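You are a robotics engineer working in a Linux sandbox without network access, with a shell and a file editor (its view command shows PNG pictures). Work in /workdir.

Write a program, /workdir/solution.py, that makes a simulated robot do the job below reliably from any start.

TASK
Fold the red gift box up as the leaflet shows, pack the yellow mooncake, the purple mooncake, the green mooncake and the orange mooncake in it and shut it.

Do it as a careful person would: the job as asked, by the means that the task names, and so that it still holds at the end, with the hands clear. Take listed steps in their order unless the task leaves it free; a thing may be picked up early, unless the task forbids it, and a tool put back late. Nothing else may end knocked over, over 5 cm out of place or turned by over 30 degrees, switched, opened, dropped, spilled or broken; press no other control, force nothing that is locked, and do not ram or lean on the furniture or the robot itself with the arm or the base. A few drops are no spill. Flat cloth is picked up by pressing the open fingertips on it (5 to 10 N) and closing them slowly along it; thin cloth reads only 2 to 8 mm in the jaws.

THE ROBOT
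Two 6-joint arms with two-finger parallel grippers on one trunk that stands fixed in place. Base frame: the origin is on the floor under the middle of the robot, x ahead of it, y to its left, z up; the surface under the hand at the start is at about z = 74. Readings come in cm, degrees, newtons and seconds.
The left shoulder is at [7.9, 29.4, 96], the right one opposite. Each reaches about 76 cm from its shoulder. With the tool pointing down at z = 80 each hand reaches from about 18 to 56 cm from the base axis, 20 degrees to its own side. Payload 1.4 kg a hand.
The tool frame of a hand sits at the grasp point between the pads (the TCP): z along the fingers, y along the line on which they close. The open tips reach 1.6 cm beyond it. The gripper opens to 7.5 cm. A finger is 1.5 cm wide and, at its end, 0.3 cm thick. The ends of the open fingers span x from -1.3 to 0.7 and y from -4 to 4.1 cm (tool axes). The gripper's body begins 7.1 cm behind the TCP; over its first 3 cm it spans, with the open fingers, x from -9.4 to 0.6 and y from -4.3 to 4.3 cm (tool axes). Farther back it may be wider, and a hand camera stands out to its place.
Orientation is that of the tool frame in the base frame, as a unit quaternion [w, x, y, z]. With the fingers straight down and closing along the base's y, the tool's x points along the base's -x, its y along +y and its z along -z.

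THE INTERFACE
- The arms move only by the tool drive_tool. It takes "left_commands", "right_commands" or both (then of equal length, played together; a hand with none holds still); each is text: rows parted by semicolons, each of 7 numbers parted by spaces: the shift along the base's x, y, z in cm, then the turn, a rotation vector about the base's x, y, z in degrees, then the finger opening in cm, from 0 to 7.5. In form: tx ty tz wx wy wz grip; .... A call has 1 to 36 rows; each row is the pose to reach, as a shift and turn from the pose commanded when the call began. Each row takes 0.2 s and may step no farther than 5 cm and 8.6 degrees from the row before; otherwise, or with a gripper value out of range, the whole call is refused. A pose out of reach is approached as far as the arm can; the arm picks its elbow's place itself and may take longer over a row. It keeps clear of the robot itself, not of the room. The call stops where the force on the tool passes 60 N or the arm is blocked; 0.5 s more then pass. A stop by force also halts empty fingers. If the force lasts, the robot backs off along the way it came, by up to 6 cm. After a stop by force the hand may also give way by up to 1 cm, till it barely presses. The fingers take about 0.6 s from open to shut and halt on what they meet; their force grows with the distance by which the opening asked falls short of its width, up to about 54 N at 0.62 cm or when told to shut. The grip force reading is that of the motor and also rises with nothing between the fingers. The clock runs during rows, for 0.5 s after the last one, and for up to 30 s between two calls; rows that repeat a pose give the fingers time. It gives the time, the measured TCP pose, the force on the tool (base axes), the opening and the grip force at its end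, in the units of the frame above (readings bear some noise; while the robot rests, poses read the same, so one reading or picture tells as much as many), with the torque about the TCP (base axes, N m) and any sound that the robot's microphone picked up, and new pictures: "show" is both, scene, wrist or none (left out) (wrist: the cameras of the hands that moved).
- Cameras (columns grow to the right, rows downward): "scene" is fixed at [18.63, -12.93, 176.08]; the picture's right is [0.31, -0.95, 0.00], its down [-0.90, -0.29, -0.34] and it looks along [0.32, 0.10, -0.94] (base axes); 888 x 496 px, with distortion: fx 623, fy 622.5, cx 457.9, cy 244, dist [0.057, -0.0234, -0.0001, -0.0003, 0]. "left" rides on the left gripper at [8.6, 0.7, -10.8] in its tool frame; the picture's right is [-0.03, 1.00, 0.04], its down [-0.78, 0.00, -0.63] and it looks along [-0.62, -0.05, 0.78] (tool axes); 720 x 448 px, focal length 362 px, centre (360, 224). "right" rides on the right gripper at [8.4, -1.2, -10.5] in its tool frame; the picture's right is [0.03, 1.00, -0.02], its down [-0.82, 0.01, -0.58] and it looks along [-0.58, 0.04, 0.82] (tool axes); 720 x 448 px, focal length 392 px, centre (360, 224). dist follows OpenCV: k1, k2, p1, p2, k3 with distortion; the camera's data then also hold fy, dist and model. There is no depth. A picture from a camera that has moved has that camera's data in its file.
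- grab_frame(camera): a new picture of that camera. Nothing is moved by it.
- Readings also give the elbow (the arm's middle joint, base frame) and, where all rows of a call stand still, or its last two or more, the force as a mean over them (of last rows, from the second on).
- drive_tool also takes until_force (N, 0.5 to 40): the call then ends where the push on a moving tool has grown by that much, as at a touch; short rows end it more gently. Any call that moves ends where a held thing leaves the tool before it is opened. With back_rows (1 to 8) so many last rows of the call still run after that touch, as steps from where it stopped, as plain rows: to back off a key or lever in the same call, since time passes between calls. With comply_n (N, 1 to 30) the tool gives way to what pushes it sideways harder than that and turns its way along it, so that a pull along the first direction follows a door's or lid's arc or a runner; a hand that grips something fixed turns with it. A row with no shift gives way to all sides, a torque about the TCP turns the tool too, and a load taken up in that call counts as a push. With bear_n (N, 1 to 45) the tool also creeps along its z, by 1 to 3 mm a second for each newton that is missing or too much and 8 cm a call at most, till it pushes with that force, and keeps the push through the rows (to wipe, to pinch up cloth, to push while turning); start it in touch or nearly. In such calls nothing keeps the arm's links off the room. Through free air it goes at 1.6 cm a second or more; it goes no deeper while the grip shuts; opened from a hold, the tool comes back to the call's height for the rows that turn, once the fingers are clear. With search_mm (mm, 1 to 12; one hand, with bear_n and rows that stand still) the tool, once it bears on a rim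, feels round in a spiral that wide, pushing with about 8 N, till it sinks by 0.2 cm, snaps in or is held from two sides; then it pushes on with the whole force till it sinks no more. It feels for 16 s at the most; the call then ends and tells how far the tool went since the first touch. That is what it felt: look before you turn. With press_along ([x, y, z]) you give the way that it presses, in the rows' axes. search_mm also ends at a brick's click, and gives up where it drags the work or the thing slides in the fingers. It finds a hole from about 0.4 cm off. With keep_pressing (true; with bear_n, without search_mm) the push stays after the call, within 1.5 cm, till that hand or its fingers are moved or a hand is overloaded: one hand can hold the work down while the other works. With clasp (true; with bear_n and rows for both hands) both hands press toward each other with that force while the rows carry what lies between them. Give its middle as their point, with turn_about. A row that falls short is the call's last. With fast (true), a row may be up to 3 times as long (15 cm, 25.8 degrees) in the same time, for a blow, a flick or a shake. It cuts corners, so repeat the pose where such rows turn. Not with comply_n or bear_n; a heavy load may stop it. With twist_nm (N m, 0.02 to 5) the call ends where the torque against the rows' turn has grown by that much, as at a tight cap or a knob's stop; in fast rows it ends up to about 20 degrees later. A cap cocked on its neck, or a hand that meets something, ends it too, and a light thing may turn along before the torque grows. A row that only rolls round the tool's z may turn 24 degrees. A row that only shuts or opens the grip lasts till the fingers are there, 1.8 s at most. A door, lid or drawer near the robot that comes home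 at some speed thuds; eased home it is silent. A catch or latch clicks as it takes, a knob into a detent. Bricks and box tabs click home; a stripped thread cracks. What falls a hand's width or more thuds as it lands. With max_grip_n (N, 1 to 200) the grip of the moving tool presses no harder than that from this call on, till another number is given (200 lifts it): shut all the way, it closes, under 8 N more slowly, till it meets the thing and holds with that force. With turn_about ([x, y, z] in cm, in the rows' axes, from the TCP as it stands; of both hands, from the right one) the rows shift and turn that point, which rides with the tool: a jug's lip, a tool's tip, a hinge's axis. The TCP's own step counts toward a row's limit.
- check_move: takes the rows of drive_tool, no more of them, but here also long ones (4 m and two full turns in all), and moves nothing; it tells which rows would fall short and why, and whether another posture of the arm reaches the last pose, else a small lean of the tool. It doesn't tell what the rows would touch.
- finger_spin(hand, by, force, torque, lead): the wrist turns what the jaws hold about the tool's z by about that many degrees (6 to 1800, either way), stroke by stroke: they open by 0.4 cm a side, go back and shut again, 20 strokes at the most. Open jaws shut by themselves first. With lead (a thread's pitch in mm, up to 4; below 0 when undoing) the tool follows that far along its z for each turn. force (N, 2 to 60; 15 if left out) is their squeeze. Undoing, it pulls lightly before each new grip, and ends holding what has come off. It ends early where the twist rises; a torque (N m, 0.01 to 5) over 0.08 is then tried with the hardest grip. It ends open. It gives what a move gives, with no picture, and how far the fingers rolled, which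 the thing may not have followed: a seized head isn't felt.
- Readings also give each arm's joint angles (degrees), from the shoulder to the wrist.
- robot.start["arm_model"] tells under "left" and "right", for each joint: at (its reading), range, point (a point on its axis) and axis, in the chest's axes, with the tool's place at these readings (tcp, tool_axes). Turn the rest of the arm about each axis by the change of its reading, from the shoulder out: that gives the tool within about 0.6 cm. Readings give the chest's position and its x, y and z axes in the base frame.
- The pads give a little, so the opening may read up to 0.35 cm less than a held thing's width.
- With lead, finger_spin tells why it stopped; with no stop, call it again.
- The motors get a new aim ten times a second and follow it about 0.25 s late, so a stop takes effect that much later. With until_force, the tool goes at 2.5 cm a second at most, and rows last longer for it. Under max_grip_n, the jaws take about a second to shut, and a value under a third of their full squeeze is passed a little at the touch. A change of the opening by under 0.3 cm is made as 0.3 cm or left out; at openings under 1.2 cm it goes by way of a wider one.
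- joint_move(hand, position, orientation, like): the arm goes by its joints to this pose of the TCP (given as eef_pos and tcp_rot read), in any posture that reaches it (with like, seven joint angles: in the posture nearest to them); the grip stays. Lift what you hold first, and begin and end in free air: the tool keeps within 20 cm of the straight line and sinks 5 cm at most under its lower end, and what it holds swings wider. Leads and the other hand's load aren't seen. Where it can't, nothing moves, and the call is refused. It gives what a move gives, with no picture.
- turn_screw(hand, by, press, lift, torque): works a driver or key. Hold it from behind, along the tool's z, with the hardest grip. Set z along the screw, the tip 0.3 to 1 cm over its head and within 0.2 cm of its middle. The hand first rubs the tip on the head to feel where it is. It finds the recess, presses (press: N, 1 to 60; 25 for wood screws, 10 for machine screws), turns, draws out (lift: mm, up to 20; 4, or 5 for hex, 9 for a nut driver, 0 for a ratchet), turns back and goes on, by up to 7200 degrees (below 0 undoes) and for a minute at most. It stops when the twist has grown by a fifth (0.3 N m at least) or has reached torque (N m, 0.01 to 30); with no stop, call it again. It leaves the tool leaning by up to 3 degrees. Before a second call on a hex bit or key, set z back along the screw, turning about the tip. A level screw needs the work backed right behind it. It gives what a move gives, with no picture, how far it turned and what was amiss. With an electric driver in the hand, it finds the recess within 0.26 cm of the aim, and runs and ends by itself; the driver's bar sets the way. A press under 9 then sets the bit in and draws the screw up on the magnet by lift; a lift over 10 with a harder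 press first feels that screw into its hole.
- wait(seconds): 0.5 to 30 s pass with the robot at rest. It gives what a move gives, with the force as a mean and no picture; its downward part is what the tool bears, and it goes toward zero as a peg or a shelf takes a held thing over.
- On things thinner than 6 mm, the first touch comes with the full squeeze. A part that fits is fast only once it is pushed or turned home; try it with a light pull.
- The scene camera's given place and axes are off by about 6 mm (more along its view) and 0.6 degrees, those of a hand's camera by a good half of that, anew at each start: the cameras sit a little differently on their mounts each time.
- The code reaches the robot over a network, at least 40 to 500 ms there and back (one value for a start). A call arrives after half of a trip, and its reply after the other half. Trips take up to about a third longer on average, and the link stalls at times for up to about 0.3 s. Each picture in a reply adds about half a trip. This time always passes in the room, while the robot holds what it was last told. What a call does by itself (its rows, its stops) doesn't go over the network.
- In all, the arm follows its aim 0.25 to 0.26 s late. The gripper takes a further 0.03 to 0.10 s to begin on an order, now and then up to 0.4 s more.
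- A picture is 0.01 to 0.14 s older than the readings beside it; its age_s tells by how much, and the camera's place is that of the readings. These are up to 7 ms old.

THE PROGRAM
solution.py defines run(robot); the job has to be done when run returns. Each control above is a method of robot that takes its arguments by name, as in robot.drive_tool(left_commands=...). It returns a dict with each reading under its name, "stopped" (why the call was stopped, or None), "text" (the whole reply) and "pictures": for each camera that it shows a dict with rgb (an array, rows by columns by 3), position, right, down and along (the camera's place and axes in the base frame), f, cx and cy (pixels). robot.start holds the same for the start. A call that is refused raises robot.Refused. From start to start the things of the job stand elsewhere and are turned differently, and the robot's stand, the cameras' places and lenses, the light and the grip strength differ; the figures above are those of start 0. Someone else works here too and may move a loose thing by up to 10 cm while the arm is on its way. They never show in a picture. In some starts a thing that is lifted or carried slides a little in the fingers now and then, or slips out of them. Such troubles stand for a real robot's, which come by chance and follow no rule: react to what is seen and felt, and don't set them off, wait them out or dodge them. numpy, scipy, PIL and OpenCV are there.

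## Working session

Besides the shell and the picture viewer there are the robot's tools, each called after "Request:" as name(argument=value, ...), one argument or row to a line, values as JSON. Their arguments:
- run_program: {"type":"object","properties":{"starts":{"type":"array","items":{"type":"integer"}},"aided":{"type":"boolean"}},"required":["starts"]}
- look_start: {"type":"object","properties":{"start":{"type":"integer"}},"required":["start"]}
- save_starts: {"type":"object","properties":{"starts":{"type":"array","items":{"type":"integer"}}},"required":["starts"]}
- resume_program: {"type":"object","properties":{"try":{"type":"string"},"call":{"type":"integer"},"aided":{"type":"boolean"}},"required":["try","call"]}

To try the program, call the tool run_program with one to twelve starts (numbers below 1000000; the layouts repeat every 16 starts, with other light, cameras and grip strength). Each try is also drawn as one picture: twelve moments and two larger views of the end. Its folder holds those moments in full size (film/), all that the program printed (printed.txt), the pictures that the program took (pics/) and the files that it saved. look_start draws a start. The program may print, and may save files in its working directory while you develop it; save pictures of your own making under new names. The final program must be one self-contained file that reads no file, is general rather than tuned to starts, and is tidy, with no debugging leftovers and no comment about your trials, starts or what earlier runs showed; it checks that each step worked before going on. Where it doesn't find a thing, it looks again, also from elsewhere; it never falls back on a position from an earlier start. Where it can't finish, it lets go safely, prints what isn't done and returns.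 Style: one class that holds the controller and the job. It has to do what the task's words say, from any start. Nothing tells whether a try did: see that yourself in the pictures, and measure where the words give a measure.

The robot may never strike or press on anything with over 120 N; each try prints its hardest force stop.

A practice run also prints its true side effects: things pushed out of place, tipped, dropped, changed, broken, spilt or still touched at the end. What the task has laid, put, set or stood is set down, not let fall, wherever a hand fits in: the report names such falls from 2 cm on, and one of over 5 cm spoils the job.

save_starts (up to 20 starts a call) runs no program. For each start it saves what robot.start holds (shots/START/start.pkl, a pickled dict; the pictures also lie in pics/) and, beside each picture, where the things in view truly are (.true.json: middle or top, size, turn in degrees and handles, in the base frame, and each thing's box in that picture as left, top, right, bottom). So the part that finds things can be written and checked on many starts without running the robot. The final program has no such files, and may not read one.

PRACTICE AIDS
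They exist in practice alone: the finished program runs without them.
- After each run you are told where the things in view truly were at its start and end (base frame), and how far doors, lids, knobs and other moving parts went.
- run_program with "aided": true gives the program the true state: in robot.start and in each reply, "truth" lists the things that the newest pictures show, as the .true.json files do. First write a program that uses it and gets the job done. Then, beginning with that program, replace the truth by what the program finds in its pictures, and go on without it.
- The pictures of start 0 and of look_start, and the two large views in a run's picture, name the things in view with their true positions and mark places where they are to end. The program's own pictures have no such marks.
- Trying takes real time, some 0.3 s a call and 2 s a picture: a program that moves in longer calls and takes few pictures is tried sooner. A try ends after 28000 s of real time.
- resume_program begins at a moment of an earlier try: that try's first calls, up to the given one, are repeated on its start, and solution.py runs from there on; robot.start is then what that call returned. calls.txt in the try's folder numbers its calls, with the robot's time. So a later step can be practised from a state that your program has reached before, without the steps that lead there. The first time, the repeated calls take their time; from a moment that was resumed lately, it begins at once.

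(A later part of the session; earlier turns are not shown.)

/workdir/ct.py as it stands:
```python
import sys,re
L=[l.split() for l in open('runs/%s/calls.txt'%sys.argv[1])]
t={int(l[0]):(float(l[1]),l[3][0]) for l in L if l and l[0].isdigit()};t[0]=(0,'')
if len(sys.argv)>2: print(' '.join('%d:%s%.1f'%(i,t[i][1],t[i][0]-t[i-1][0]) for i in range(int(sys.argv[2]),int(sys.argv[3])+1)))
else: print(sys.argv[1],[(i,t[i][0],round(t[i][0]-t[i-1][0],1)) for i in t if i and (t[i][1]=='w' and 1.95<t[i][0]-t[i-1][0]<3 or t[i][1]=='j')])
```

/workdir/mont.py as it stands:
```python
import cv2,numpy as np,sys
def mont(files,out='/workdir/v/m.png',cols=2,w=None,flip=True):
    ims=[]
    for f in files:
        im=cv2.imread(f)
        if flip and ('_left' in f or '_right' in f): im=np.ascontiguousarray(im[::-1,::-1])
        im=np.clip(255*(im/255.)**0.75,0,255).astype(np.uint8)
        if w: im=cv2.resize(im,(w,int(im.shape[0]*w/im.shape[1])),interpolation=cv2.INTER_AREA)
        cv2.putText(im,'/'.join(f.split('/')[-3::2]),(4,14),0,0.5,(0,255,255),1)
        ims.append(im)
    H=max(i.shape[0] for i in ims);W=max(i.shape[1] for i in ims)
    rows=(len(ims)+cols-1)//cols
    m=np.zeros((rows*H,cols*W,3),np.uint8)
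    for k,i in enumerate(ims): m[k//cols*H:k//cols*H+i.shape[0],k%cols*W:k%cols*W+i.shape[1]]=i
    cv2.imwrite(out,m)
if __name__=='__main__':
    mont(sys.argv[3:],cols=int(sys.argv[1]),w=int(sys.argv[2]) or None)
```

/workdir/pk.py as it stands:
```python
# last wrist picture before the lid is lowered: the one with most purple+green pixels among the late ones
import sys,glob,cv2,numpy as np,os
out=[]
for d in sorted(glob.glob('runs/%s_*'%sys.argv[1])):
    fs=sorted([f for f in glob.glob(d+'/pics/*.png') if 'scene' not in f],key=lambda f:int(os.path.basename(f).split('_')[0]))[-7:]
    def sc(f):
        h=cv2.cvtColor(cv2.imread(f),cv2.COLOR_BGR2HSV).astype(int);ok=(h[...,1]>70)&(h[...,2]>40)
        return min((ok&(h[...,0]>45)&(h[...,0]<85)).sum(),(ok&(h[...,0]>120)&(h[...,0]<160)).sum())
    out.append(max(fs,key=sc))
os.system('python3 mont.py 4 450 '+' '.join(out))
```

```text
truly, parts that move: red gift box left inner wall turns from 90 (shut) to 0 (open) degrees: 0 at the start, 0 to 131.9 on the way, 85.9 at the end; red gift box left wall top turns from 90 (shut) to 0 (open) degrees: 0 at the start, -0.3 to 94.6 on the way, 93.5 at the end; red gift box left front ear turns from 90 (shut) to 0 (open) degrees: -0 at the start, -2.8 to 150.6 on the way, 89.6 at the end; red gift box left outer wall turns from 90 (shut) to 0 (open) degrees: 0 at the start, -1 to 91 on the way, 89.6 at the end; red gift box left back ear turns from 90 (shut) to 0 (open) degrees: 0 at the start, 0 to 148.7 on the way, 90 at the end; red gift box right front ear turns from 90 (shut) to 0 (open) degrees: -0 at the start, -3.2 to 154.1 on the way, 89.6 at the end; red gift box right inner wall turns from 90 (shut) to 0 (open) degrees: 0 at the start, 0 to 140.5 on the way, 87.6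 at the end; red gift box right wall top turns from 90 (shut) to 0 (open) degrees: 0 at the start, -0.2 to 95.1 on the way, 91.7 at the end

start 328: the program ran to its end; ended at 2070 s after 1092 calls; force stops 0; side effects: none; picture: runs/168_start328/film.png
truly, at the start (base frame, cm): red gift box middle [23.3, -22.5, 73.8], turned -130.0 degrees; yellow mooncake middle [29.8, 1.9, 74.9], turned -100.0 degrees; red gift box inside top [23.6, -22.7, 74.0], turned -130.0 degrees; purple mooncake middle [9.1, -51.0, 74.9], turned -94.0 degrees; green mooncake middle [49.8, -13.6, 74.9], turned 99.0 degrees; orange mooncake middle [4.3, -59.7, 74.9], turned 1.0 degrees; red gift box back wall middle [30.6, -28.7, 73.8], turned to -0.0 degrees (shut 90.0, open 0.0); red gift box left front ear middle [24.1, -7.0, 73.8], turned to -0.0 degrees (shut 90.0, open 0.0); red gift box lid middle [37.7, -34.7, 73.8], turned to -0.0 degrees (shut 90.0, open 0.0); red gift box right back ear middle [22.5, -38.0, 73.8], turned to 0.0 degrees (shut 90.0, open 0.0); red gift box right lid wing middle [30.7, -43.3, 73.8], turned to 0.0 degrees (shut 90.0, open 0.0); red gift box left inner wall middle [36.2, -7.3, 73.8], turned to 0.0 degrees (shut 90.0, open 0.0); red gift box left wall top middle [33.9, -9.9, 73.8], turned to 0.0 degrees (shut 90.0, open 0.0); red gift box left outer wall middle [31.7, -12.6, 73.8], turned to 0.0 degrees (shut 90.0, open 0.0); red gift box right outer wall middle [14.9, -32.4, 73.8], turned to 0.0 degrees (shut 90.0, open 0.0); red gift box left back ear middle [38.5, -19.1, 73.8], turned to 0.0 degrees (shut 90.0, open 0.0)
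truly, at the end (base frame, cm): red gift box middle [44.1, -1.0, 73.8], turned -91.0 degrees; leaflet middle [54.6, -49.3, 86.9], turned -129.0 degrees; red gift box right wall top middle [43.9, -10.5, 80.2], turned to 73.3 degrees (shut 90.0, open 0.0); red gift box right outer wall middle [43.9, -10.9, 77.0], turned to 89.8 degrees (shut 90.0, open 0.0); red gift box left wall top middle [44.3, 8.5, 80.1], turned to 89.9 degrees (shut 90.0, open 0.0); red gift box right inner wall middle [43.9, -10.2, 77.2], turned to 105.8 degrees (shut 90.0, open 0.0); red gift box right lid wing middle [44.0, -9.5, 77.5], turned to 95.9 degrees (shut 90.0, open 0.0); red gift box left outer wall middle [44.3, 8.8, 77.0], turned to 89.6 degrees (shut 90.0, open 0.0); red gift box left inner wall middle [44.3, 8.1, 77.0], turned to 89.5 degrees (shut 90.0, open 0.0); red gift box left lid wing middle [44.3, 7.3, 77.6], turned to 98.2 degrees (shut 90.0, open 0.0); door middle [19.4, 67.8, 99.6], turned to 0.0 degrees (shut 0.0, open 100.0); red gift box lid middle [44.2, -1.0, 79.9], turned to 91.5 degrees (shut 90.0, open 0.0); red gift box front wall middle [37.7, -0.9, 76.9], turned to 89.4 degrees (shut 90.0, open 0.0); red gift box tuck flap middle [38.0, -0.9, 76.8], turned to 88.1 degrees (shut 90.0, open 0.0); red gift box back wall middle [50.5, -1.2, 77.0], turned to 90.6 degrees (shut 90.0, open 0.0)
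truly, parts that move: red gift box back wall turns from 90 (shut) to 0 (open) degrees: -0 at the start, -0 to 111.3 on the way, 90.6 at the end; red gift box left front ear turns from 90 (shut) to 0 (open) degrees: -0 at the start, -3.3 to 153 on the way, 89.6 at the end; red gift box lid turns from 90 (shut) to 0 (open) degrees: -0 at the start, -3 to 91.5 on the way, 91.5 at the end; red gift box right back ear turns from 90 (shut) to 0 (open) degrees: 0 at the start, 0 to 148.1 on the way, 89.6 at the end; red gift box right lid wing turns from 90 (shut) to 0 (open) degrees: 0 at the start, -2.8 to 161.3 on the way, 95.9 at the end; red gift box left inner wall turns from 90 (shut) to 0 (open) degrees: 0 at the start, -0.2 to 140.4 on the way, 89.5 at the end; red gift box left wall top turns from 90 (shut) to 0 (open) degrees: 0 at the start, -0.2 to 94.4 on the way, 89.9 at the end; red gift box left outer wall turns from 90 (shut) to 0 (open) degrees: 0 at the start, -0.1 to 90.5 on the way, 89.6 at the end
In trying to move the orange mooncake aside, the orange mooncake cannot be picked up.

start 330: the program ran to its end; ended at 1800 s after 953 calls; force stops 0; side effects: none; picture: runs/168_start330/film.png
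truly, at the start (base frame, cm): red gift box middle [39.6, -2.0, 74.6], turned -65.0 degrees; yellow mooncake middle [38.3, -30.8, 75.6], turned -17.0 degrees; red gift box inside top [40.0, -1.8, 74.7], turned -65.0 degrees; purple mooncake middle [59.1, -28.3, 75.6], turned -82.0 degrees; green mooncake middle [42.0, 27.1, 75.6], turned 94.0 degrees; orange mooncake middle [51.6, 26.7, 75.6], turned -147.0 degrees; red gift box front wall middle [31.0, -6.0, 74.6], turned to 0.0 degrees (shut 90.0, open 0.0); red gift box right front ear middle [36.3, -17.2, 74.6], turned to -0.0 degrees (shut 90.0, open 0.0); red gift box right outer wall middle [45.2, -13.7, 74.6], turned to 0.0 degrees (shut 90.0, open 0.0); red gift box right wall top middle [46.6, -16.9, 74.6], turned to 0.0 degrees (shut 90.0, open 0.0); red gift box left front ear middle [25.9, 5.2, 74.6], turned to -0.0 degrees (shut 90.0, open 0.0); red gift box right inner wall middle [48.1, -20.0, 74.6], turned to 0.0 degrees (shut 90.0, open 0.0); red gift box left outer wall middle [34.1, 9.8, 74.6], turned to 0.0 degrees (shut 90.0, open 0.0); red gift box back wall middle [48.3, 2.1, 74.6], turned to -0.0 degrees (shut 90.0, open 0.0); red gift box right back ear middle [53.4, -9.2, 74.6], turned to 0.0 degrees (shut 90.0, open 0.0); red gift box left wall top middle [32.6, 13.0, 74.6], turned to 0.0 degrees (shut 90.0, open 0.0)
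truly, at the end (base frame, cm): red gift box middle [43.6, 0.9, 74.6], turned -89.0 degrees; red gift box left wall top middle [43.5, 10.4, 81.0], turned to 79.5 degrees (shut 90.0, open 0.0); red gift box left outer wall middle [43.5, 10.7, 77.8], turned to 89.7 degrees (shut 90.0, open 0.0); red gift box left inner wall middle [43.5, 10.0, 77.9], turned to 99.7 degrees (shut 90.0, open 0.0); red gift box right wall top middle [43.8, -8.7, 80.9], turned to 93.7 degrees (shut 90.0, open 0.0); red gift box left lid wing middle [43.5, 9.2, 78.3], turned to 98.2 degrees (shut 90.0, open 0.0); red gift box right outer wall middle [43.8, -9.0, 77.8], turned to 89.6 degrees (shut 90.0, open 0.0); red gift box right inner wall middle [43.8, -8.3, 77.7], turned to 85.7 degrees (shut 90.0, open 0.0); red gift box right lid wing middle [43.8, -7.6, 78.3], turned to 96.5 degrees (shut 90.0, open 0.0); red gift box lid middle [43.7, 0.9, 80.7], turned to 91.2 degrees (shut 90.0, open 0.0); red gift box front wall middle [37.2, 0.8, 77.7], turned to 89.3 degrees (shut 90.0, open 0.0); red gift box tuck flap middle [37.5, 0.8, 77.6], turned to 88.3 degrees (shut 90.0, open 0.0); red gift box back wall middle [50.0, 1.0, 77.8], turned to 90.9 degrees (shut 90.0, open 0.0)
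truly, parts that move: red gift box front wall turns from 90 (shut) to 0 (open) degrees: 0 at the start, -0.3 to 137 on the way, 89.3 at the end; red gift box right front ear turns from 90 (shut) to 0 (open) degrees: -0 at the start, -3.9 to 152.2 on the way, 89.6 at the end; red gift box right outer wall turns from 90 (shut) to 0 (open) degrees: 0 at the start, -0.1 to 90.5 on the way, 89.6 at the end; red gift box right wall top turns from 90 (shut) to 0 (open) degrees: 0 at the start, 0 to 95.1 on the way, 93.7 at the end; red gift box left front ear turns from 90 (shut) to 0 (open) degrees: -0 at the start, -3.3 to 151.3 on the way, 89.6 at the end; red gift box right inner wall turns from 90 (shut) to 0 (open) degrees: 0 at the start, -0.1 to 140.4 on the way, 85.7 at the end; red gift box left outer wall turns from 90 (shut) to 0 (open) degrees: 0 at the start, -0.1 to 92.4 on the way, 89.7 at the end; red gift box back wall turns from 90 (shut) to 0 (open) degrees: -0 at the start, -0.1 to 112.7 on the way, 90.9 at the end

start 331: the program ran to its end; ended at 1541 s after 914 calls; force stops 0; side effects: none; picture: runs/168_start331/film.png
truly, at the start (base frame, cm): red gift box middle [45.4, 11.4, 74.9], turned -70.0 degrees; yellow mooncake middle [41.2, 40.2, 75.9], turned -82.0 degrees; red gift box inside top [45.8, 11.5, 75.0], turned -70.0 degrees; purple mooncake middle [48.7, -27.0, 75.9], turned -24.0 degrees; green mooncake middle [58.0, 44.9, 75.9], turned 175.0 degrees; orange mooncake middle [48.0, -18.7, 75.9], turned -123.0 degrees; red gift box left inner wall middle [38.6, 30.1, 74.9], turned to 0.0 degrees (shut 90.0, open 0.0); red gift box left wall top middle [39.8, 26.8, 74.9], turned to 0.0 degrees (shut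 90.0, open 0.0); red gift box left front ear middle [32.3, 19.7, 74.9], turned to -0.0 degrees (shut 90.0, open 0.0); red gift box left outer wall middle [41.0, 23.6, 74.9], turned to 0.0 degrees (shut 90.0, open 0.0); door middle [-13.5, 74.3, 100.6], turned to 0.0 degrees (shut 0.0, open 100.0); red gift box left back ear middle [50.0, 26.2, 74.9], turned to 0.0 degrees (shut 90.0, open 0.0); red gift box right front ear middle [40.8, -3.5, 74.9], turned to -0.0 degrees (shut 90.0, open 0.0)
truly, at the end (base frame, cm): red gift box middle [45.5, 0.3, 74.9], turned -91.0 degrees; red gift box left wall top middle [45.7, 9.8, 81.2], turned to 89.6 degrees (shut 90.0, open 0.0); red gift box right wall top middle [45.2, -9.2, 81.1], turned to 93.8 degrees (shut 90.0, open 0.0); red gift box left outer wall middle [45.7, 10.2, 78.0], turned to 89.6 degrees (shut 90.0, open 0.0); red gift box right outer wall middle [45.2, -9.5, 78.0], turned to 89.6 degrees (shut 90.0, open 0.0); red gift box left inner wall middle [45.7, 9.4, 78.1], turned to 89.8 degrees (shut 90.0, open 0.0); red gift box right inner wall middle [45.3, -8.8, 78.0], turned to 85.6 degrees (shut 90.0, open 0.0); red gift box left lid wing middle [45.8, 8.7, 78.6], turned to 97.9 degrees (shut 90.0, open 0.0); red gift box right lid wing middle [45.3, -8.1, 78.6], turned to 98.0 degrees (shut 90.0, open 0.0); red gift box front wall middle [39.1, 0.5, 78.0], turned to 89.5 degrees (shut 90.0, open 0.0); red gift box tuck flap middle [39.4, 0.5, 77.9], turned to 88.1 degrees (shut 90.0, open 0.0); red gift box lid middle [45.6, 0.3, 80.9], turned to 91.5 degrees (shut 90.0, open 0.0); red gift box back wall middle [51.9, 0.1, 78.0], turned to 90.6 degrees (shut 90.0, open 0.0)
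truly, parts that move: red gift box left inner wall turns from 90 (shut) to 0 (open) degrees: 0 at the start, -0.2 to 130.6 on the way, 89.8 at the end; red gift box left wall top turns from 90 (shut) to 0 (open) degrees: 0 at the start, -0.1 to 92.5 on the way, 89.6 at the end; red gift box left front ear turns from 90 (shut) to 0 (open) degrees: -0 at the start, -2.2 to 148.2 on the way, 89.6 at the end; red gift box left outer wall turns from 90 (shut) to 0 (open) degrees: 0 at the start, -0.1 to 91.4 on the way, 89.6 at the end; door turns from 0 (shut) to 100 (open) degrees: 0 at the start, 0 to 0 on the way, 0 at the end; red gift box left back ear turns from 90 (shut) to 0 (open) degrees: 0 at the start, 0 to 149.3 on the way, 89.6 at the end; red gift box right front ear turns from 90 (shut) to 0 (open) degrees: -0 at the start, -3 to 151.3 on the way, 89.6 at the end; red gift box right inner wall turns from 90 (shut) to 0 (open) degrees: 0 at the start, 0 to 140.5 on the way, 85.6 at the end
```

```bash
cd /workdir; cp job.py solution_168.py; python3 pk.py 168; for s in 325 326 319; do ls runs/168_start$s/pics | grep png | sort -n | tail -22 | tr '\n' ' '; echo; done
```

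```text
913_left.png 914_scene.png 916_left.png 917_scene.png 926_left.png 927_scene.png 958_left.png 959_scene.png 962_right.png 963_scene.png 973_right.png 974_scene.png 985_right.png 986_scene.png 988_right.png 989_scene.png 992_left.png 993_scene.png 999_left.png 1000_scene.png 1057_left.png 1058_scene.png 
953_scene.png 961_right.png 962_scene.png 975_right.png 976_scene.png 987_right.png 988_scene.png 991_left.png 992_scene.png 1000_left.png 1001_scene.png 1026_left.png 1027_right.png 1028_scene.png 1030_left.png 1031_scene.png 1033_left.png 1034_scene.png 1043_left.png 1044_scene.png 1098_left.png 1099_scene.png 
998_left.png 999_scene.png 1012_left.png 1013_scene.png 1024_left.png 1025_scene.png 1028_right.png 1029_scene.png 1037_right.png 1038_scene.png 1051_right.png 1052_scene.png 1063_right.png 1064_scene.png 1066_right.png 1067_scene.png 1070_left.png 1071_scene.png 1079_left.png 1080_scene.png 1134_left.png 1135_scene.png 
```

View /workdir/v/m.png

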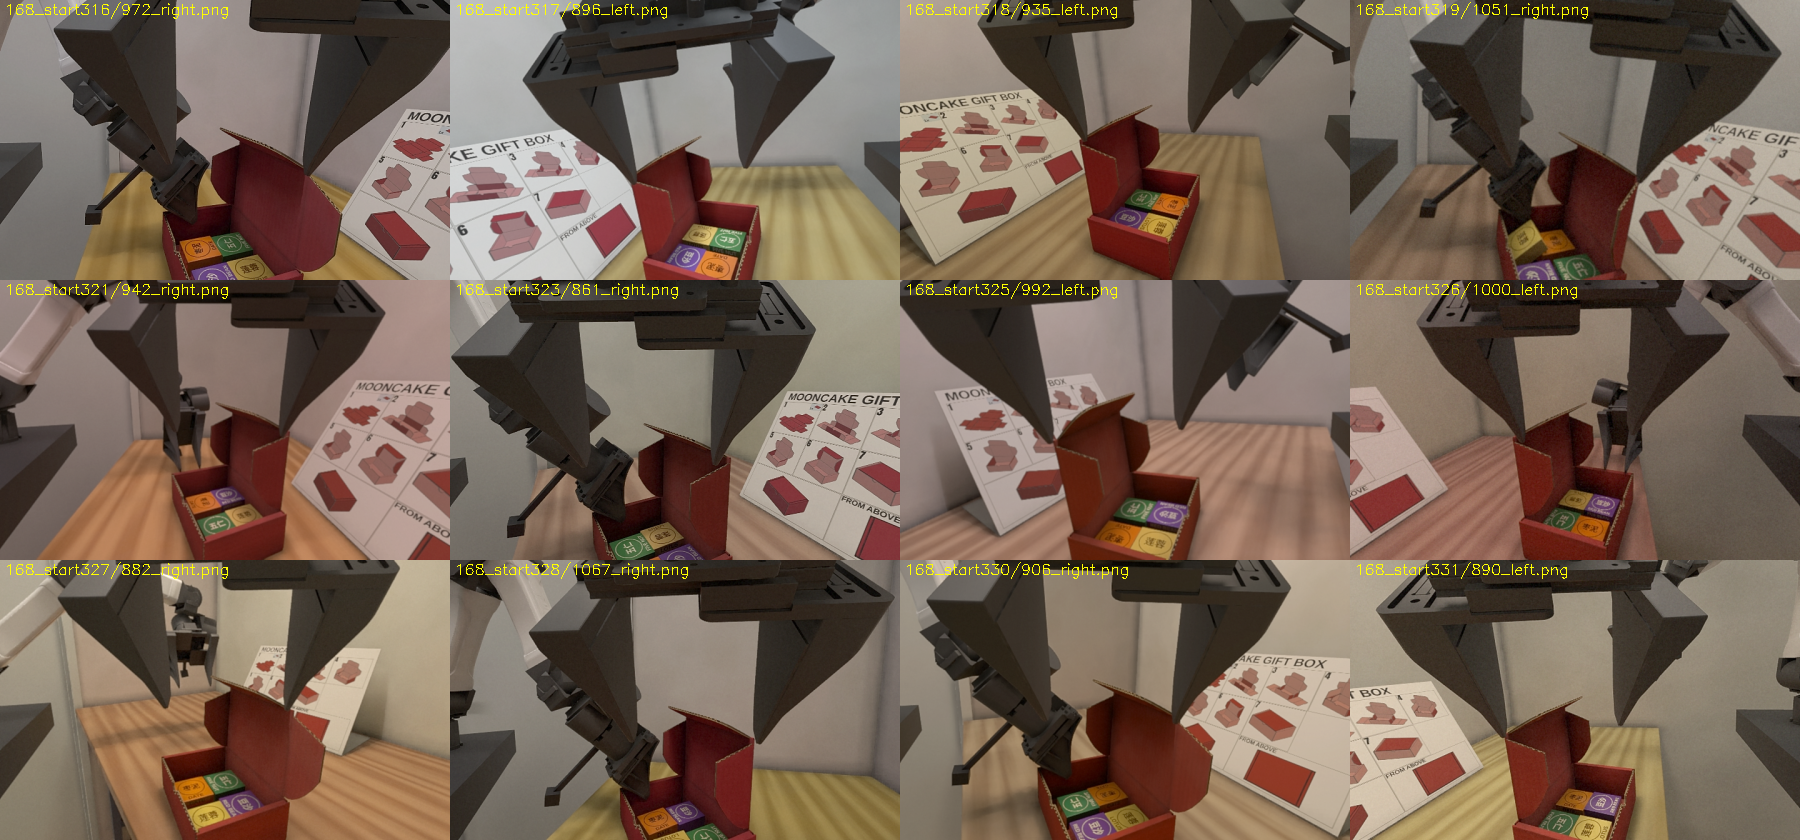

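```bash
cd /workdir && P=runs/168_start325/pics; ls $P | grep png | sort -n | tail -40 | head -20 | tr '\n' ' '; python3 mont.py 4 450 $(ls $P | grep png | grep -v scene | sort -n | tail -15 | sed "s|^|$P/|") $P/1058_scene.png; cp v/m.png v/m1.png; P=runs/168_start319/pics; echo; ls $P | grep png | grep -v scene| sort -n | tail -60 | tr '\n' ' '; python3 ct.py 168_start325 955 1020
```

```text
823_scene.png 825_left.png 826_scene.png 829_right.png 830_scene.png 840_right.png 841_scene.png 854_right.png 855_scene.png 866_right.png 867_scene.png 870_left.png 871_scene.png 879_left.png 880_scene.png 909_left.png 910_right.png 911_scene.png 913_left.png 914_scene.png 
509_left.png 512_left.png 525_left.png 532_left.png 540_left.png 563_right.png 592_right.png 605_right.png 640_left.png 643_left.png 647_left.png 664_right.png 676_left.png 680_left.png 683_left.png 701_left.png 707_left.png 709_left.png 715_left.png 717_left.png 723_left.png 725_left.png 731_left.png 738_left.png 739_right.png 742_left.png 745_left.png 752_right.png 755_left.png 757_left.png 764_right.png 781_left.png 806_left.png 808_right.png 814_right.png 830_left.png 849_right.png 851_left.png 857_left.png 872_right.png 905_left.png 907_left.png 909_right.png 914_right.png 930_left.png 962_right.png 976_left.png 979_left.png 986_left.png 998_left.png 1012_left.png 1024_left.png 1028_right.png 1037_right.png 1051_right.png 1063_right.png 1066_right.png 1070_left.png 1079_left.png 1134_left.png 955:d1.0 956:g0.1 957:g0.2 958:d3.4 959:d1.2 960:d0.8 961:d1.0 962:d0.8 963:d1.2 964:d0.9 965:d1.4 966:d0.8 967:d1.5 968:d0.8 969:d1.3 970:d0.8 971:d1.2 972:d0.8 973:d1.2 974:d0.8 975:d1.2 976:d0.8 977:d0.9 978:d0.8 979:d0.8 980:d0.8 981:d0.8 982:d1.3 983:d1.0 984:d0.8 985:d0.8 986:d0.8 987:d1.3 988:d0.9 989:d1.3 990:d0.8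 991:d0.8 992:d0.8 993:d1.3 994:d0.8 995:d0.9 996:d0.9 997:d1.4 998:d0.9 999:d0.8 1000:d0.8 1001:d0.9 1002:d0.8 1003:d0.8 1004:d1.1 1005:d1.0 1006:d3.4 1007:d2.4 1008:d0.8 1009:d1.4 1010:w10.6 1011:d3.2 1012:d2.3 1013:j0.8 1014:g0.1 1015:g0.2 1016:d3.3 1017:d4.0 1018:j0.8 1019:d0.9 1020:d0.8
```

View /workdir/v/m1.png

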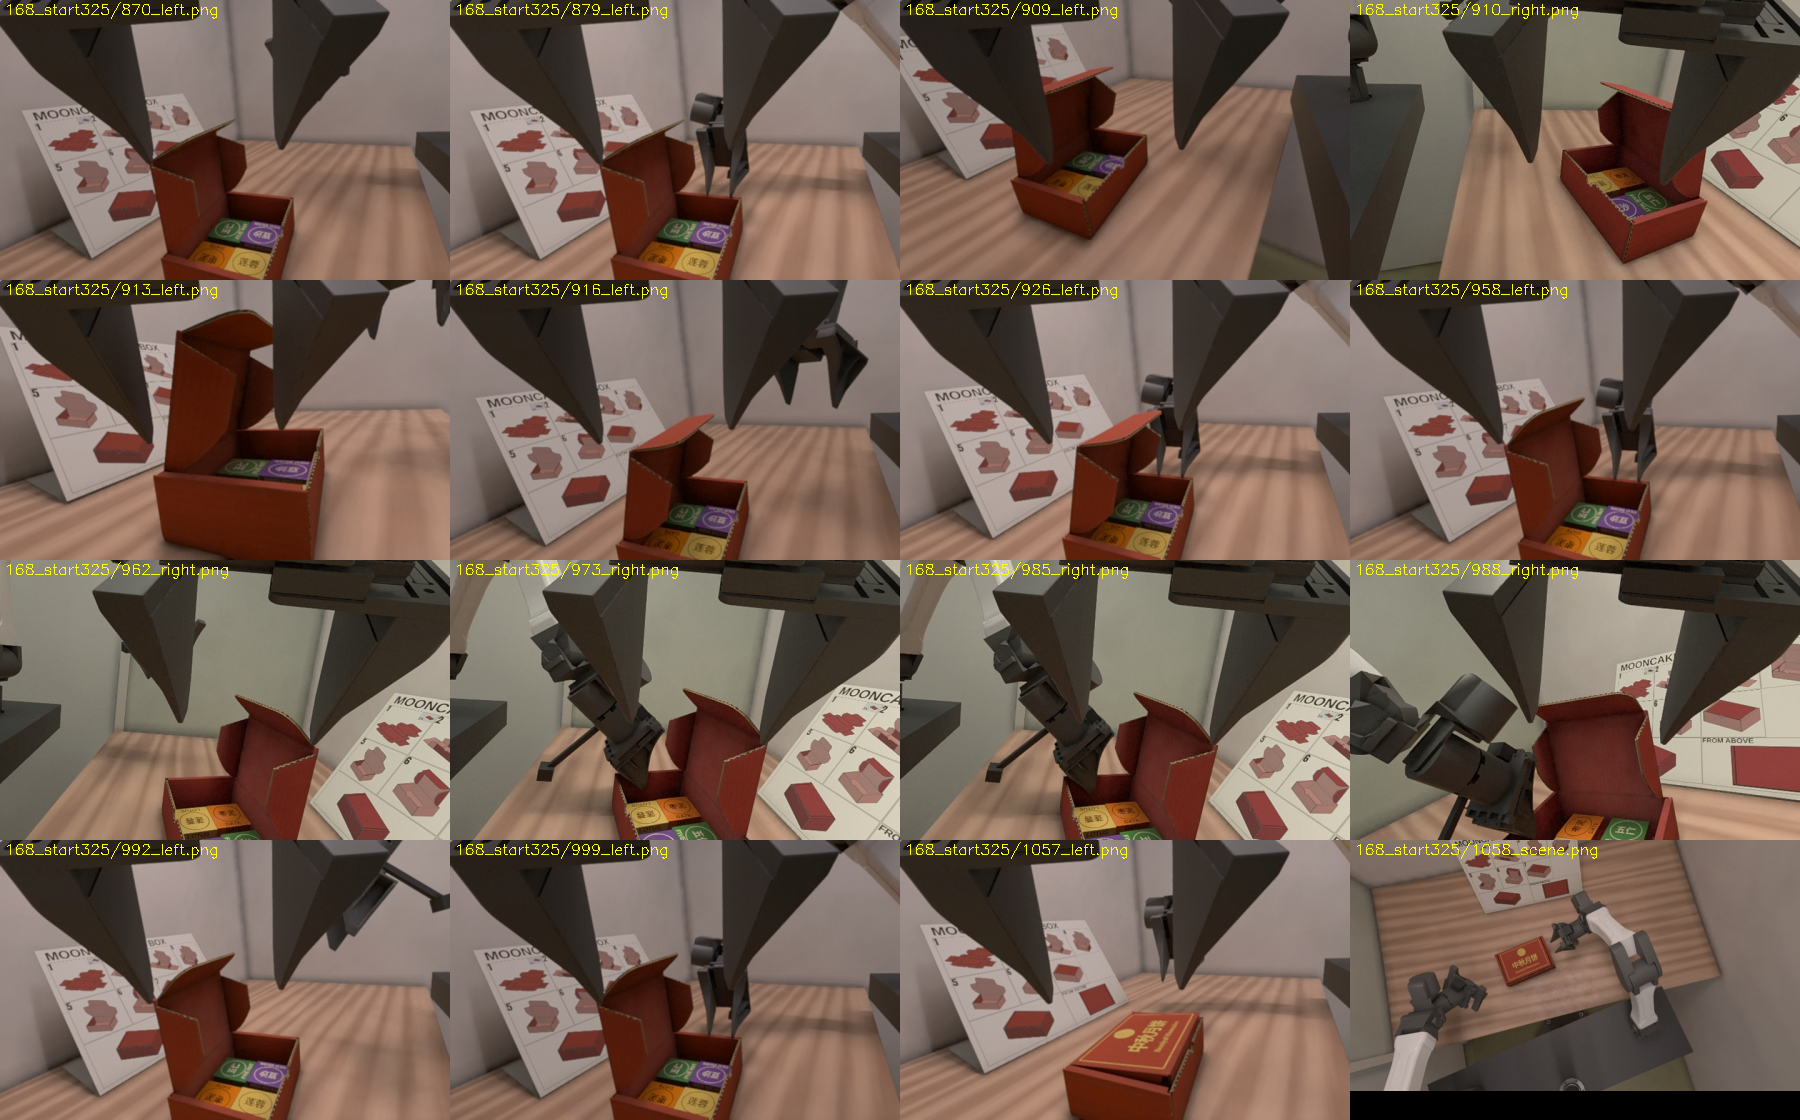

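```bash
cd /workdir && for f in $(grep -l press_lid runs/1[3-6]*/log.txt | tail -14); do echo "== $f"; grep -A12 -m1 "press_lid" $f | grep -v "stops so far\|travel\|^==" | cut -c1-150 | head -7; done | head -120
```

```text
== runs/150_start24/log.txt
 1103 press_lid r -5.8,-1.0,6.6 e 0.3,-0.0,-0.2 w4.5   
 1104 press_lid r -6.1,-0.9,5.8 e -0.0,0.1,-0.8 w4.5   lid=91 tf=88
 1106 let_go r -6.1,-0.4,13.8 e 0.1,-0.5,0.2 w4.5   
 1110 OBS rs 0.84 0.0,-0.4,0.3,-0.7 fw=88 bw=92 lid=85(91) tf=87 lfe=90 lbe=90 llw=96? low=89 lwt=87(95) liw=93(85) rfe=90 rbe=90 rlw=101? row=89 rwt=
END 1115 t2024 box(44.3 -2.2 73.8 -3 t0) yel[-1.6 -3.6 2.5] pur[3.6 3.2 1.4] gre[3.6 -3.8 1.4] ora[-1.7 3.3 1.4] lfe=90 low=90 lwt=95 liw=85 rlw=97 fw
== runs/150_start40/log.txt
 1136 press_lid l -5.9,-1.0,6.5 e 0.2,0.0,-0.3 w4.7   
 1137 press_lid l -5.9,-0.8,6.1 e 0.2,0.2,-0.6 w4.6   lid=91 tf=88
 1139 let_go l -5.9,0.0,14.0 e 0.0,-0.1,0.2 w4.7   
 1142 OBS ls 0.86 0.3,-0.3,0.3,-0.5 fw=89 bw=91 lid=85(92) tf=87 lfe=90 lbe=90 llw=97? low=89 lwt=87 liw=93 rfe=90 rbe=90 rlw=94? row=89 rwt=86(75) ri
END 1146 t2119 box(43.8 -2.0 73.8 -1 t0) yel[3.6 3.7 1.4] pur[-1.6 -3.4 1.4] gre[3.6 -3.4 1.4] ora[-1.2 3.1 2.6] lfe=90 bw=91 lid=92 rlw=96 rbe=90 lwt
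== runs/150_start8/log.txt
 1038 press_lid l -6.0,-1.2,6.3 e 0.1,-0.2,-0.5 w4.7   
 1039 press_lid l -6.0,-1.1,6.0 e 0.1,-0.1,-0.6 w4.7   
 1041 let_go l -5.8,-0.2,14.0 e 0.1,-0.2,0.1 w4.7   
 1044 view bw=91
 1044 OBS ls 0.78 0.1,-0.2,0.5,0.1 fw=88 bw=91 lid=94 tf=90? lfe=90 lbe=90 llw=103? low=89 lwt=87 liw=93 rfe=90 rbe=90 rlw=98? row=89 rwt=87(79) riw=9
END 1048 t1958 box(43.2 -3.5 73.8 -3 t0) yel[-1.6 -3.5 1.4] gre[3.6 -3.7 1.4] ora[-1.9 3.4 1.4] lid=92 lfe=90 rlw=98 tf=88 lwt=89 bw=91 liw=91 low=90 
== runs/150_start80/log.txt
 926 press_lid l -6.3,-0.7,6.2 e -0.2,0.3,-0.6 w4.7   
 927 press_lid l -6.3,-0.7,6.0 e -0.2,0.3,-0.6 w4.7   
 929 let_go l -6.1,0.4,14.2 e 0.2,0.0,0.3 w4.7   
 932 OBS ls 0.86 0.2,-0.1,0.1,-0.6 fw=89 bw=91 lid=85(92) tf=87 lfe=90 lbe=90 llw=92? low=89 lwt=87 liw=93 rfe=90 rbe=90 rlw=110?(99) row=89 rwt=87(94
END 936 t1899 box(44.2 0.3 74.2 0 t0) yel[-1.8 3.6 1.3] pur[3.5 -3.6 1.3] gre[3.6 3.6 1.3] ora[-1.8 -3.3 1.3] rfe=90 row=90 rwt=94 riw=86 fw=90 lfe=90
== runs/150_start93/log.txt
 942 press_lid l -5.8,-1.0,6.6 e 0.3,-0.0,-0.2 w4.4   
 943 press_lid l -6.0,-0.9,6.0 e 0.1,0.1,-0.6 w4.4   lid=91 tf=88
 945 let_go l -5.9,-0.1,14.2 e 0.1,-0.1,0.4 w4.4   
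 948 OBS ls 0.83 0.5,0.3,-0.2,0.2 fw=88 bw=92 lid=84(91) tf=89 lfe=90 lbe=90 llw=99? low=89 lwt=87(91) liw=93(88) rfe=90 rbe=90 rlw=95? row=87 rwt=87(
END 952 t1595 box(46.6 -1.1 75.1 0 t0) yel[3.4 -3.7 1.4] pur[3.5 3.3 1.4] gre[-2.0 -3.2 1.4] ora[-1.9 3.6 1.4] rfe=90 lwt=91 liw=88 low=90 row=90 rwt=
== runs/150_start97/log.txt
 1192 press_lid r -5.9,-0.9,6.6 e 0.2,0.1,-0.2 w4.7   
 1193 press_lid r -6.0,-0.8,6.3 e 0.1,0.2,-0.3 w4.7   
 1195 let_go r -5.8,0.1,14.5 e 0.1,-0.1,0.3 w4.7   
 1198 OBS rs 0.81 0.5,-0.2,-0.2,-0.5 fw=88 bw=91 lid=85(92) tf=88 lfe=90 lbe=90 llw=101? low=89 lwt=87(94) liw=93(86) rfe=90 rbe=90 rlw=117? row=89 rw
END 1202 t2306 box(46.9 5.2 73.3 3 t0) yel[3.5 -3.7 1.3] pur[-1.9 3.6 1.3] gre[-1.9 -3.5 1.3] ora[3.5 3.5 1.3] lid=92 bw=91 rlw=97 rbe=90 lfe=90 tf=88
== runs/158_start201/log.txt
 920 press_lid r -6.5,-0.7,6.2 e -0.4,0.3,-0.6 w4.4   box(46.2 -0.1 73.5 0 t0)
 921 press_lid r -6.6,-0.7,6.0 e -0.5,0.3,-0.6 w4.4   
 923 let_go r -6.4,0.2,14.0 e 0.1,-0.2,0.1 w4.4   
 926 OBS rs 0.81 0.4,-0.1,0.1,0.4 fw=88 bw=91 lid=85(91) tf=87 lfe=90 lbe=90 llw=93? low=89 lwt=86(93) liw=93(86) rfe=90 rbe=90 rlw=100?(95) row=89 rw
END 930 t1560 box(46.3 0.0 73.5 -1 t0) yel[-2.1 3.4 1.3] pur[3.5 -3.6 1.3] gre[-2.1 -3.5 1.3] ora[3.4 3.5 1.3] lwt=93 liw=86 low=90 lfe=90 lbe=90 fw=9
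== runs/158_start205/log.txt
 883 press_lid r -5.9,-0.9,6.4 e 0.2,0.1,-0.4 w4.7   lid=90 tf=90
 884 press_lid r -5.9,-0.9,6.1 e 0.2,0.1,-0.6 w4.7   
 886 let_go r -5.8,-0.1,14.1 e 0.1,-0.2,0.2 w4.7   
 889 OBS rs 0.86 0.2,0.3,-0.2,0.8 fw=88 bw=92 lid=85(91) tf=89 lfe=90 lbe=90 llw=99? low=89 lwt=87(94) liw=93(86) rfe=90 rbe=90 rlw=97? row=88 rwt=87(
END 893 t1468 box(44.7 -0.8 75.1 -3 t0) yel[3.5 -3.6 1.4] pur[3.5 3.5 1.4] gre[-1.8 -3.9 1.4] ora[-1.9 3.9 1.4] rfe=90 row=90 rwt=90 liw=86 fw=89 lbe=
== runs/158_start206/log.txt
 931 press_lid r -5.7,-1.1,6.6 e 0.4,-0.1,-0.2 w4.4   lid=89 tf=90
 932 press_lid r -5.9,-1.0,6.0 e 0.2,0.0,-0.6 w4.7   lid=92 tf=88
 934 let_go r -5.6,-0.3,14.1 e 0.2,-0.3,0.3 w4.7   
 937 OBS rs 0.86 0.6,0.2,-0.0,0.4 fw=88 bw=92 lid=84(92) tf=88 lfe=90 lbe=90 llw=92?(96) low=89 lwt=87(94) liw=93(86) rfe=90 rbe=90 rlw=98? row=89 rwt
END 941 t1662 box(43.6 0.0 73.6 -1 t0) yel[-2.6 3.8 1.5] pur[3.2 3.9 1.5] gre[3.3 -3.4 1.5] ora[-2.4 -3.7 1.5] lfe=90 low=90 lwt=94 rfe=90 fw=90 liw=8
== runs/158_start211/log.txt
 878 press_lid r -5.8,-1.0,6.8 e 0.3,0.0,-0.0 w4.5   
 879 press_lid r -5.8,-0.8,6.0 e 0.3,0.2,-0.6 w4.5   lid=91 tf=88
 881 let_go r -5.6,-0.0,14.1 e 0.2,-0.2,0.3 w4.5   
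 885 OBS rs 0.85 0.7,-0.5,0.2,-0.1 fw=89 bw=91 lid=90? tf=87 lfe=90 lbe=90 llw=94?(98) low=89 lwt=87(94) liw=93(86) rfe=90 rbe=90 rlw=100? row=89 rwt=
 888 OBS rs 0.78 0.7,-0.5,0.2,-0.2 fw=89 bw=91 lid=93 tf=87 lfe=90 lbe=90 llw=94?(98) low=89 lwt=87(94) liw=93(86) rfe=90 rbe=90 rlw=100? row=89 rwt=8
END 893 t1707 box(42.9 0.7 75.0 -1 t0) yel[3.4 3.8 1.5] pur[-2.1 -3.8 1.5] gre[-2.2 3.7 1.5] ora[3.5 -3.5 1.5] fw=89 rfe=90 row=90 rwt=91 riw=88 lfe=9
== runs/158_start212/log.txt
 945 press_lid l -6.0,-1.0,6.3 e 0.1,-0.0,-0.5 w4.4   
 946 press_lid l -6.1,-0.9,6.0 e 0.0,0.1,-0.6 w4.4   
 948 let_go l -6.0,-0.2,14.1 e 0.1,-0.3,0.3 w4.4   
 951 OBS ls 0.80 0.1,0.2,0.3,0.4 fw=88 bw=92 lid=84(91) tf=88 lfe=90 lbe=90 llw=101? low=89 lwt=87 liw=93 rfe=90 rbe=90 rlw=96? row=89 rwt=87(94) riw=
END 955 t1718 box(44.9 -0.3 73.3 0 t0) yel[3.6 3.6 1.3] pur[-1.8 -3.6 1.3] gre[3.5 -3.4 1.3] ora[-1.7 3.6 1.3] rfe=90 row=90 rwt=94 riw=86 fw=89 lfe=9
== runs/158_start215/log.txt
 1004 press_lid r -6.0,-0.9,6.4 e 0.1,0.1,-0.4 w4.7   
 1005 press_lid r -6.0,-0.8,6.0 e 0.1,0.2,-0.7 w4.6   tf=88
 1007 let_go r -5.7,-0.1,14.0 e 0.2,-0.3,0.2 w4.7   lid=92
 1010 OBS rs 0.87 -0.0,-0.2,0.1,-0.6 fw=88 bw=91 lid=95(92) tf=84(88) lfe=89 lbe=90 llw=98? low=89 lwt=87(94) liw=93(86) rfe=90 rbe=90 rlw=100? row=89
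END 1014 t2116 box(44.2 0.8 75.0 -1 t0) yel[-2.5 4.0 1.3] pur[3.3 -3.2 1.3] gre[-2.5 -3.7 1.3] ora[3.3 3.9 1.3] liw=86 lwt=94 low=90 lfe=90 lbe=90 rfe
== runs/158_start216/log.txt
 1122 press_lid r -6.0,-1.0,6.5 e 0.1,0.0,-0.3 w4.7   lid=89
   !! {'hardest press of base, trunk or arm so far': '47 N'}
 1123 press_lid r -6.2,-0.9,5.8 e -0.1,0.1,-0.8 w4.7   lid=91 tf=88
   !! {'hardest press of base, trunk or arm so far': '47 N'}
   !! {'hardest press of base, trunk or arm so far': '47 N'}
 1125 let_go r -5.8,-0.2,13.8 e 0.4,-0.4,0.2 w4.7   
   !! {'hardest press of base, trunk or arm so far': '47 N'}
== runs/158_start221/log.txt
 933 press_lid l -6.3,-1.0,6.3 e -0.2,0.0,-0.5 w4.7   box(43.5 -3.7 75.1 -4 t0)
 934 press_lid l -6.4,-0.9,6.1 e -0.3,0.1,-0.6 w4.7   
 936 let_go l -6.3,-0.2,14.1 e 0.1,-0.2,0.3 w4.7   lid=91 tf=88
 939 OBS ls 0.86 0.3,0.3,-0.2,1.3 fw=89 bw=92 lid=84(91) tf=88 lfe=90 lbe=90 llw=98? low=89 lwt=87(91) liw=93 rfe=90 rbe=90 rlw=94? row=88 rwt=86(94) 
END 943 t1630 box(43.5 -3.7 75.1 -4 t0) yel[3.4 -3.4 1.4] pur[3.5 3.6 1.4] gre[-2.0 -3.2 1.4] ora[-2.0 3.7 1.4] rfe=90 row=90 fw=89 rwt=94 low=90 riw=
```

```bash
cd /workdir && python3 - <<'E'
import cv2,numpy as np
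L=[('325','879_left',(200,150,520,448)),('325','909_left',(140,80,460,378)),('325','910_right',(310,110,630,408)),('325','1057_left',(220,200,540,448)),
('326','1000_left',(220,120,540,448)),('326','1026_left',(140,80,460,400)),('326','1027_right',(300,110,640,440)),('326','1030_left',(200,20,600,448))]
o=[]
for s,n,(a,b,c,d) in L:
    im=cv2.imread(f'runs/168_start{s}/pics/{n}.png')[b:d,a:c];k=min(450/im.shape[1],450/im.shape[0])
    im=cv2.resize(im,None,fx=k,fy=k,interpolation=cv2.INTER_CUBIC);im=(255*(im/255.)**.7).astype(np.uint8);t=np.zeros((450,450,3),np.uint8);t[:im.shape[0],:im.shape[1]]=im[:450,:450]
    cv2.putText(t,s+' '+n,(5,15),0,.5,(0,255,255),1);o.append(t)
cv2.imwrite('v/m.png',np.vstack([np.hstack(o[:4]),np.hstack(o[4:])]))
E
```

```text
(no output)
```

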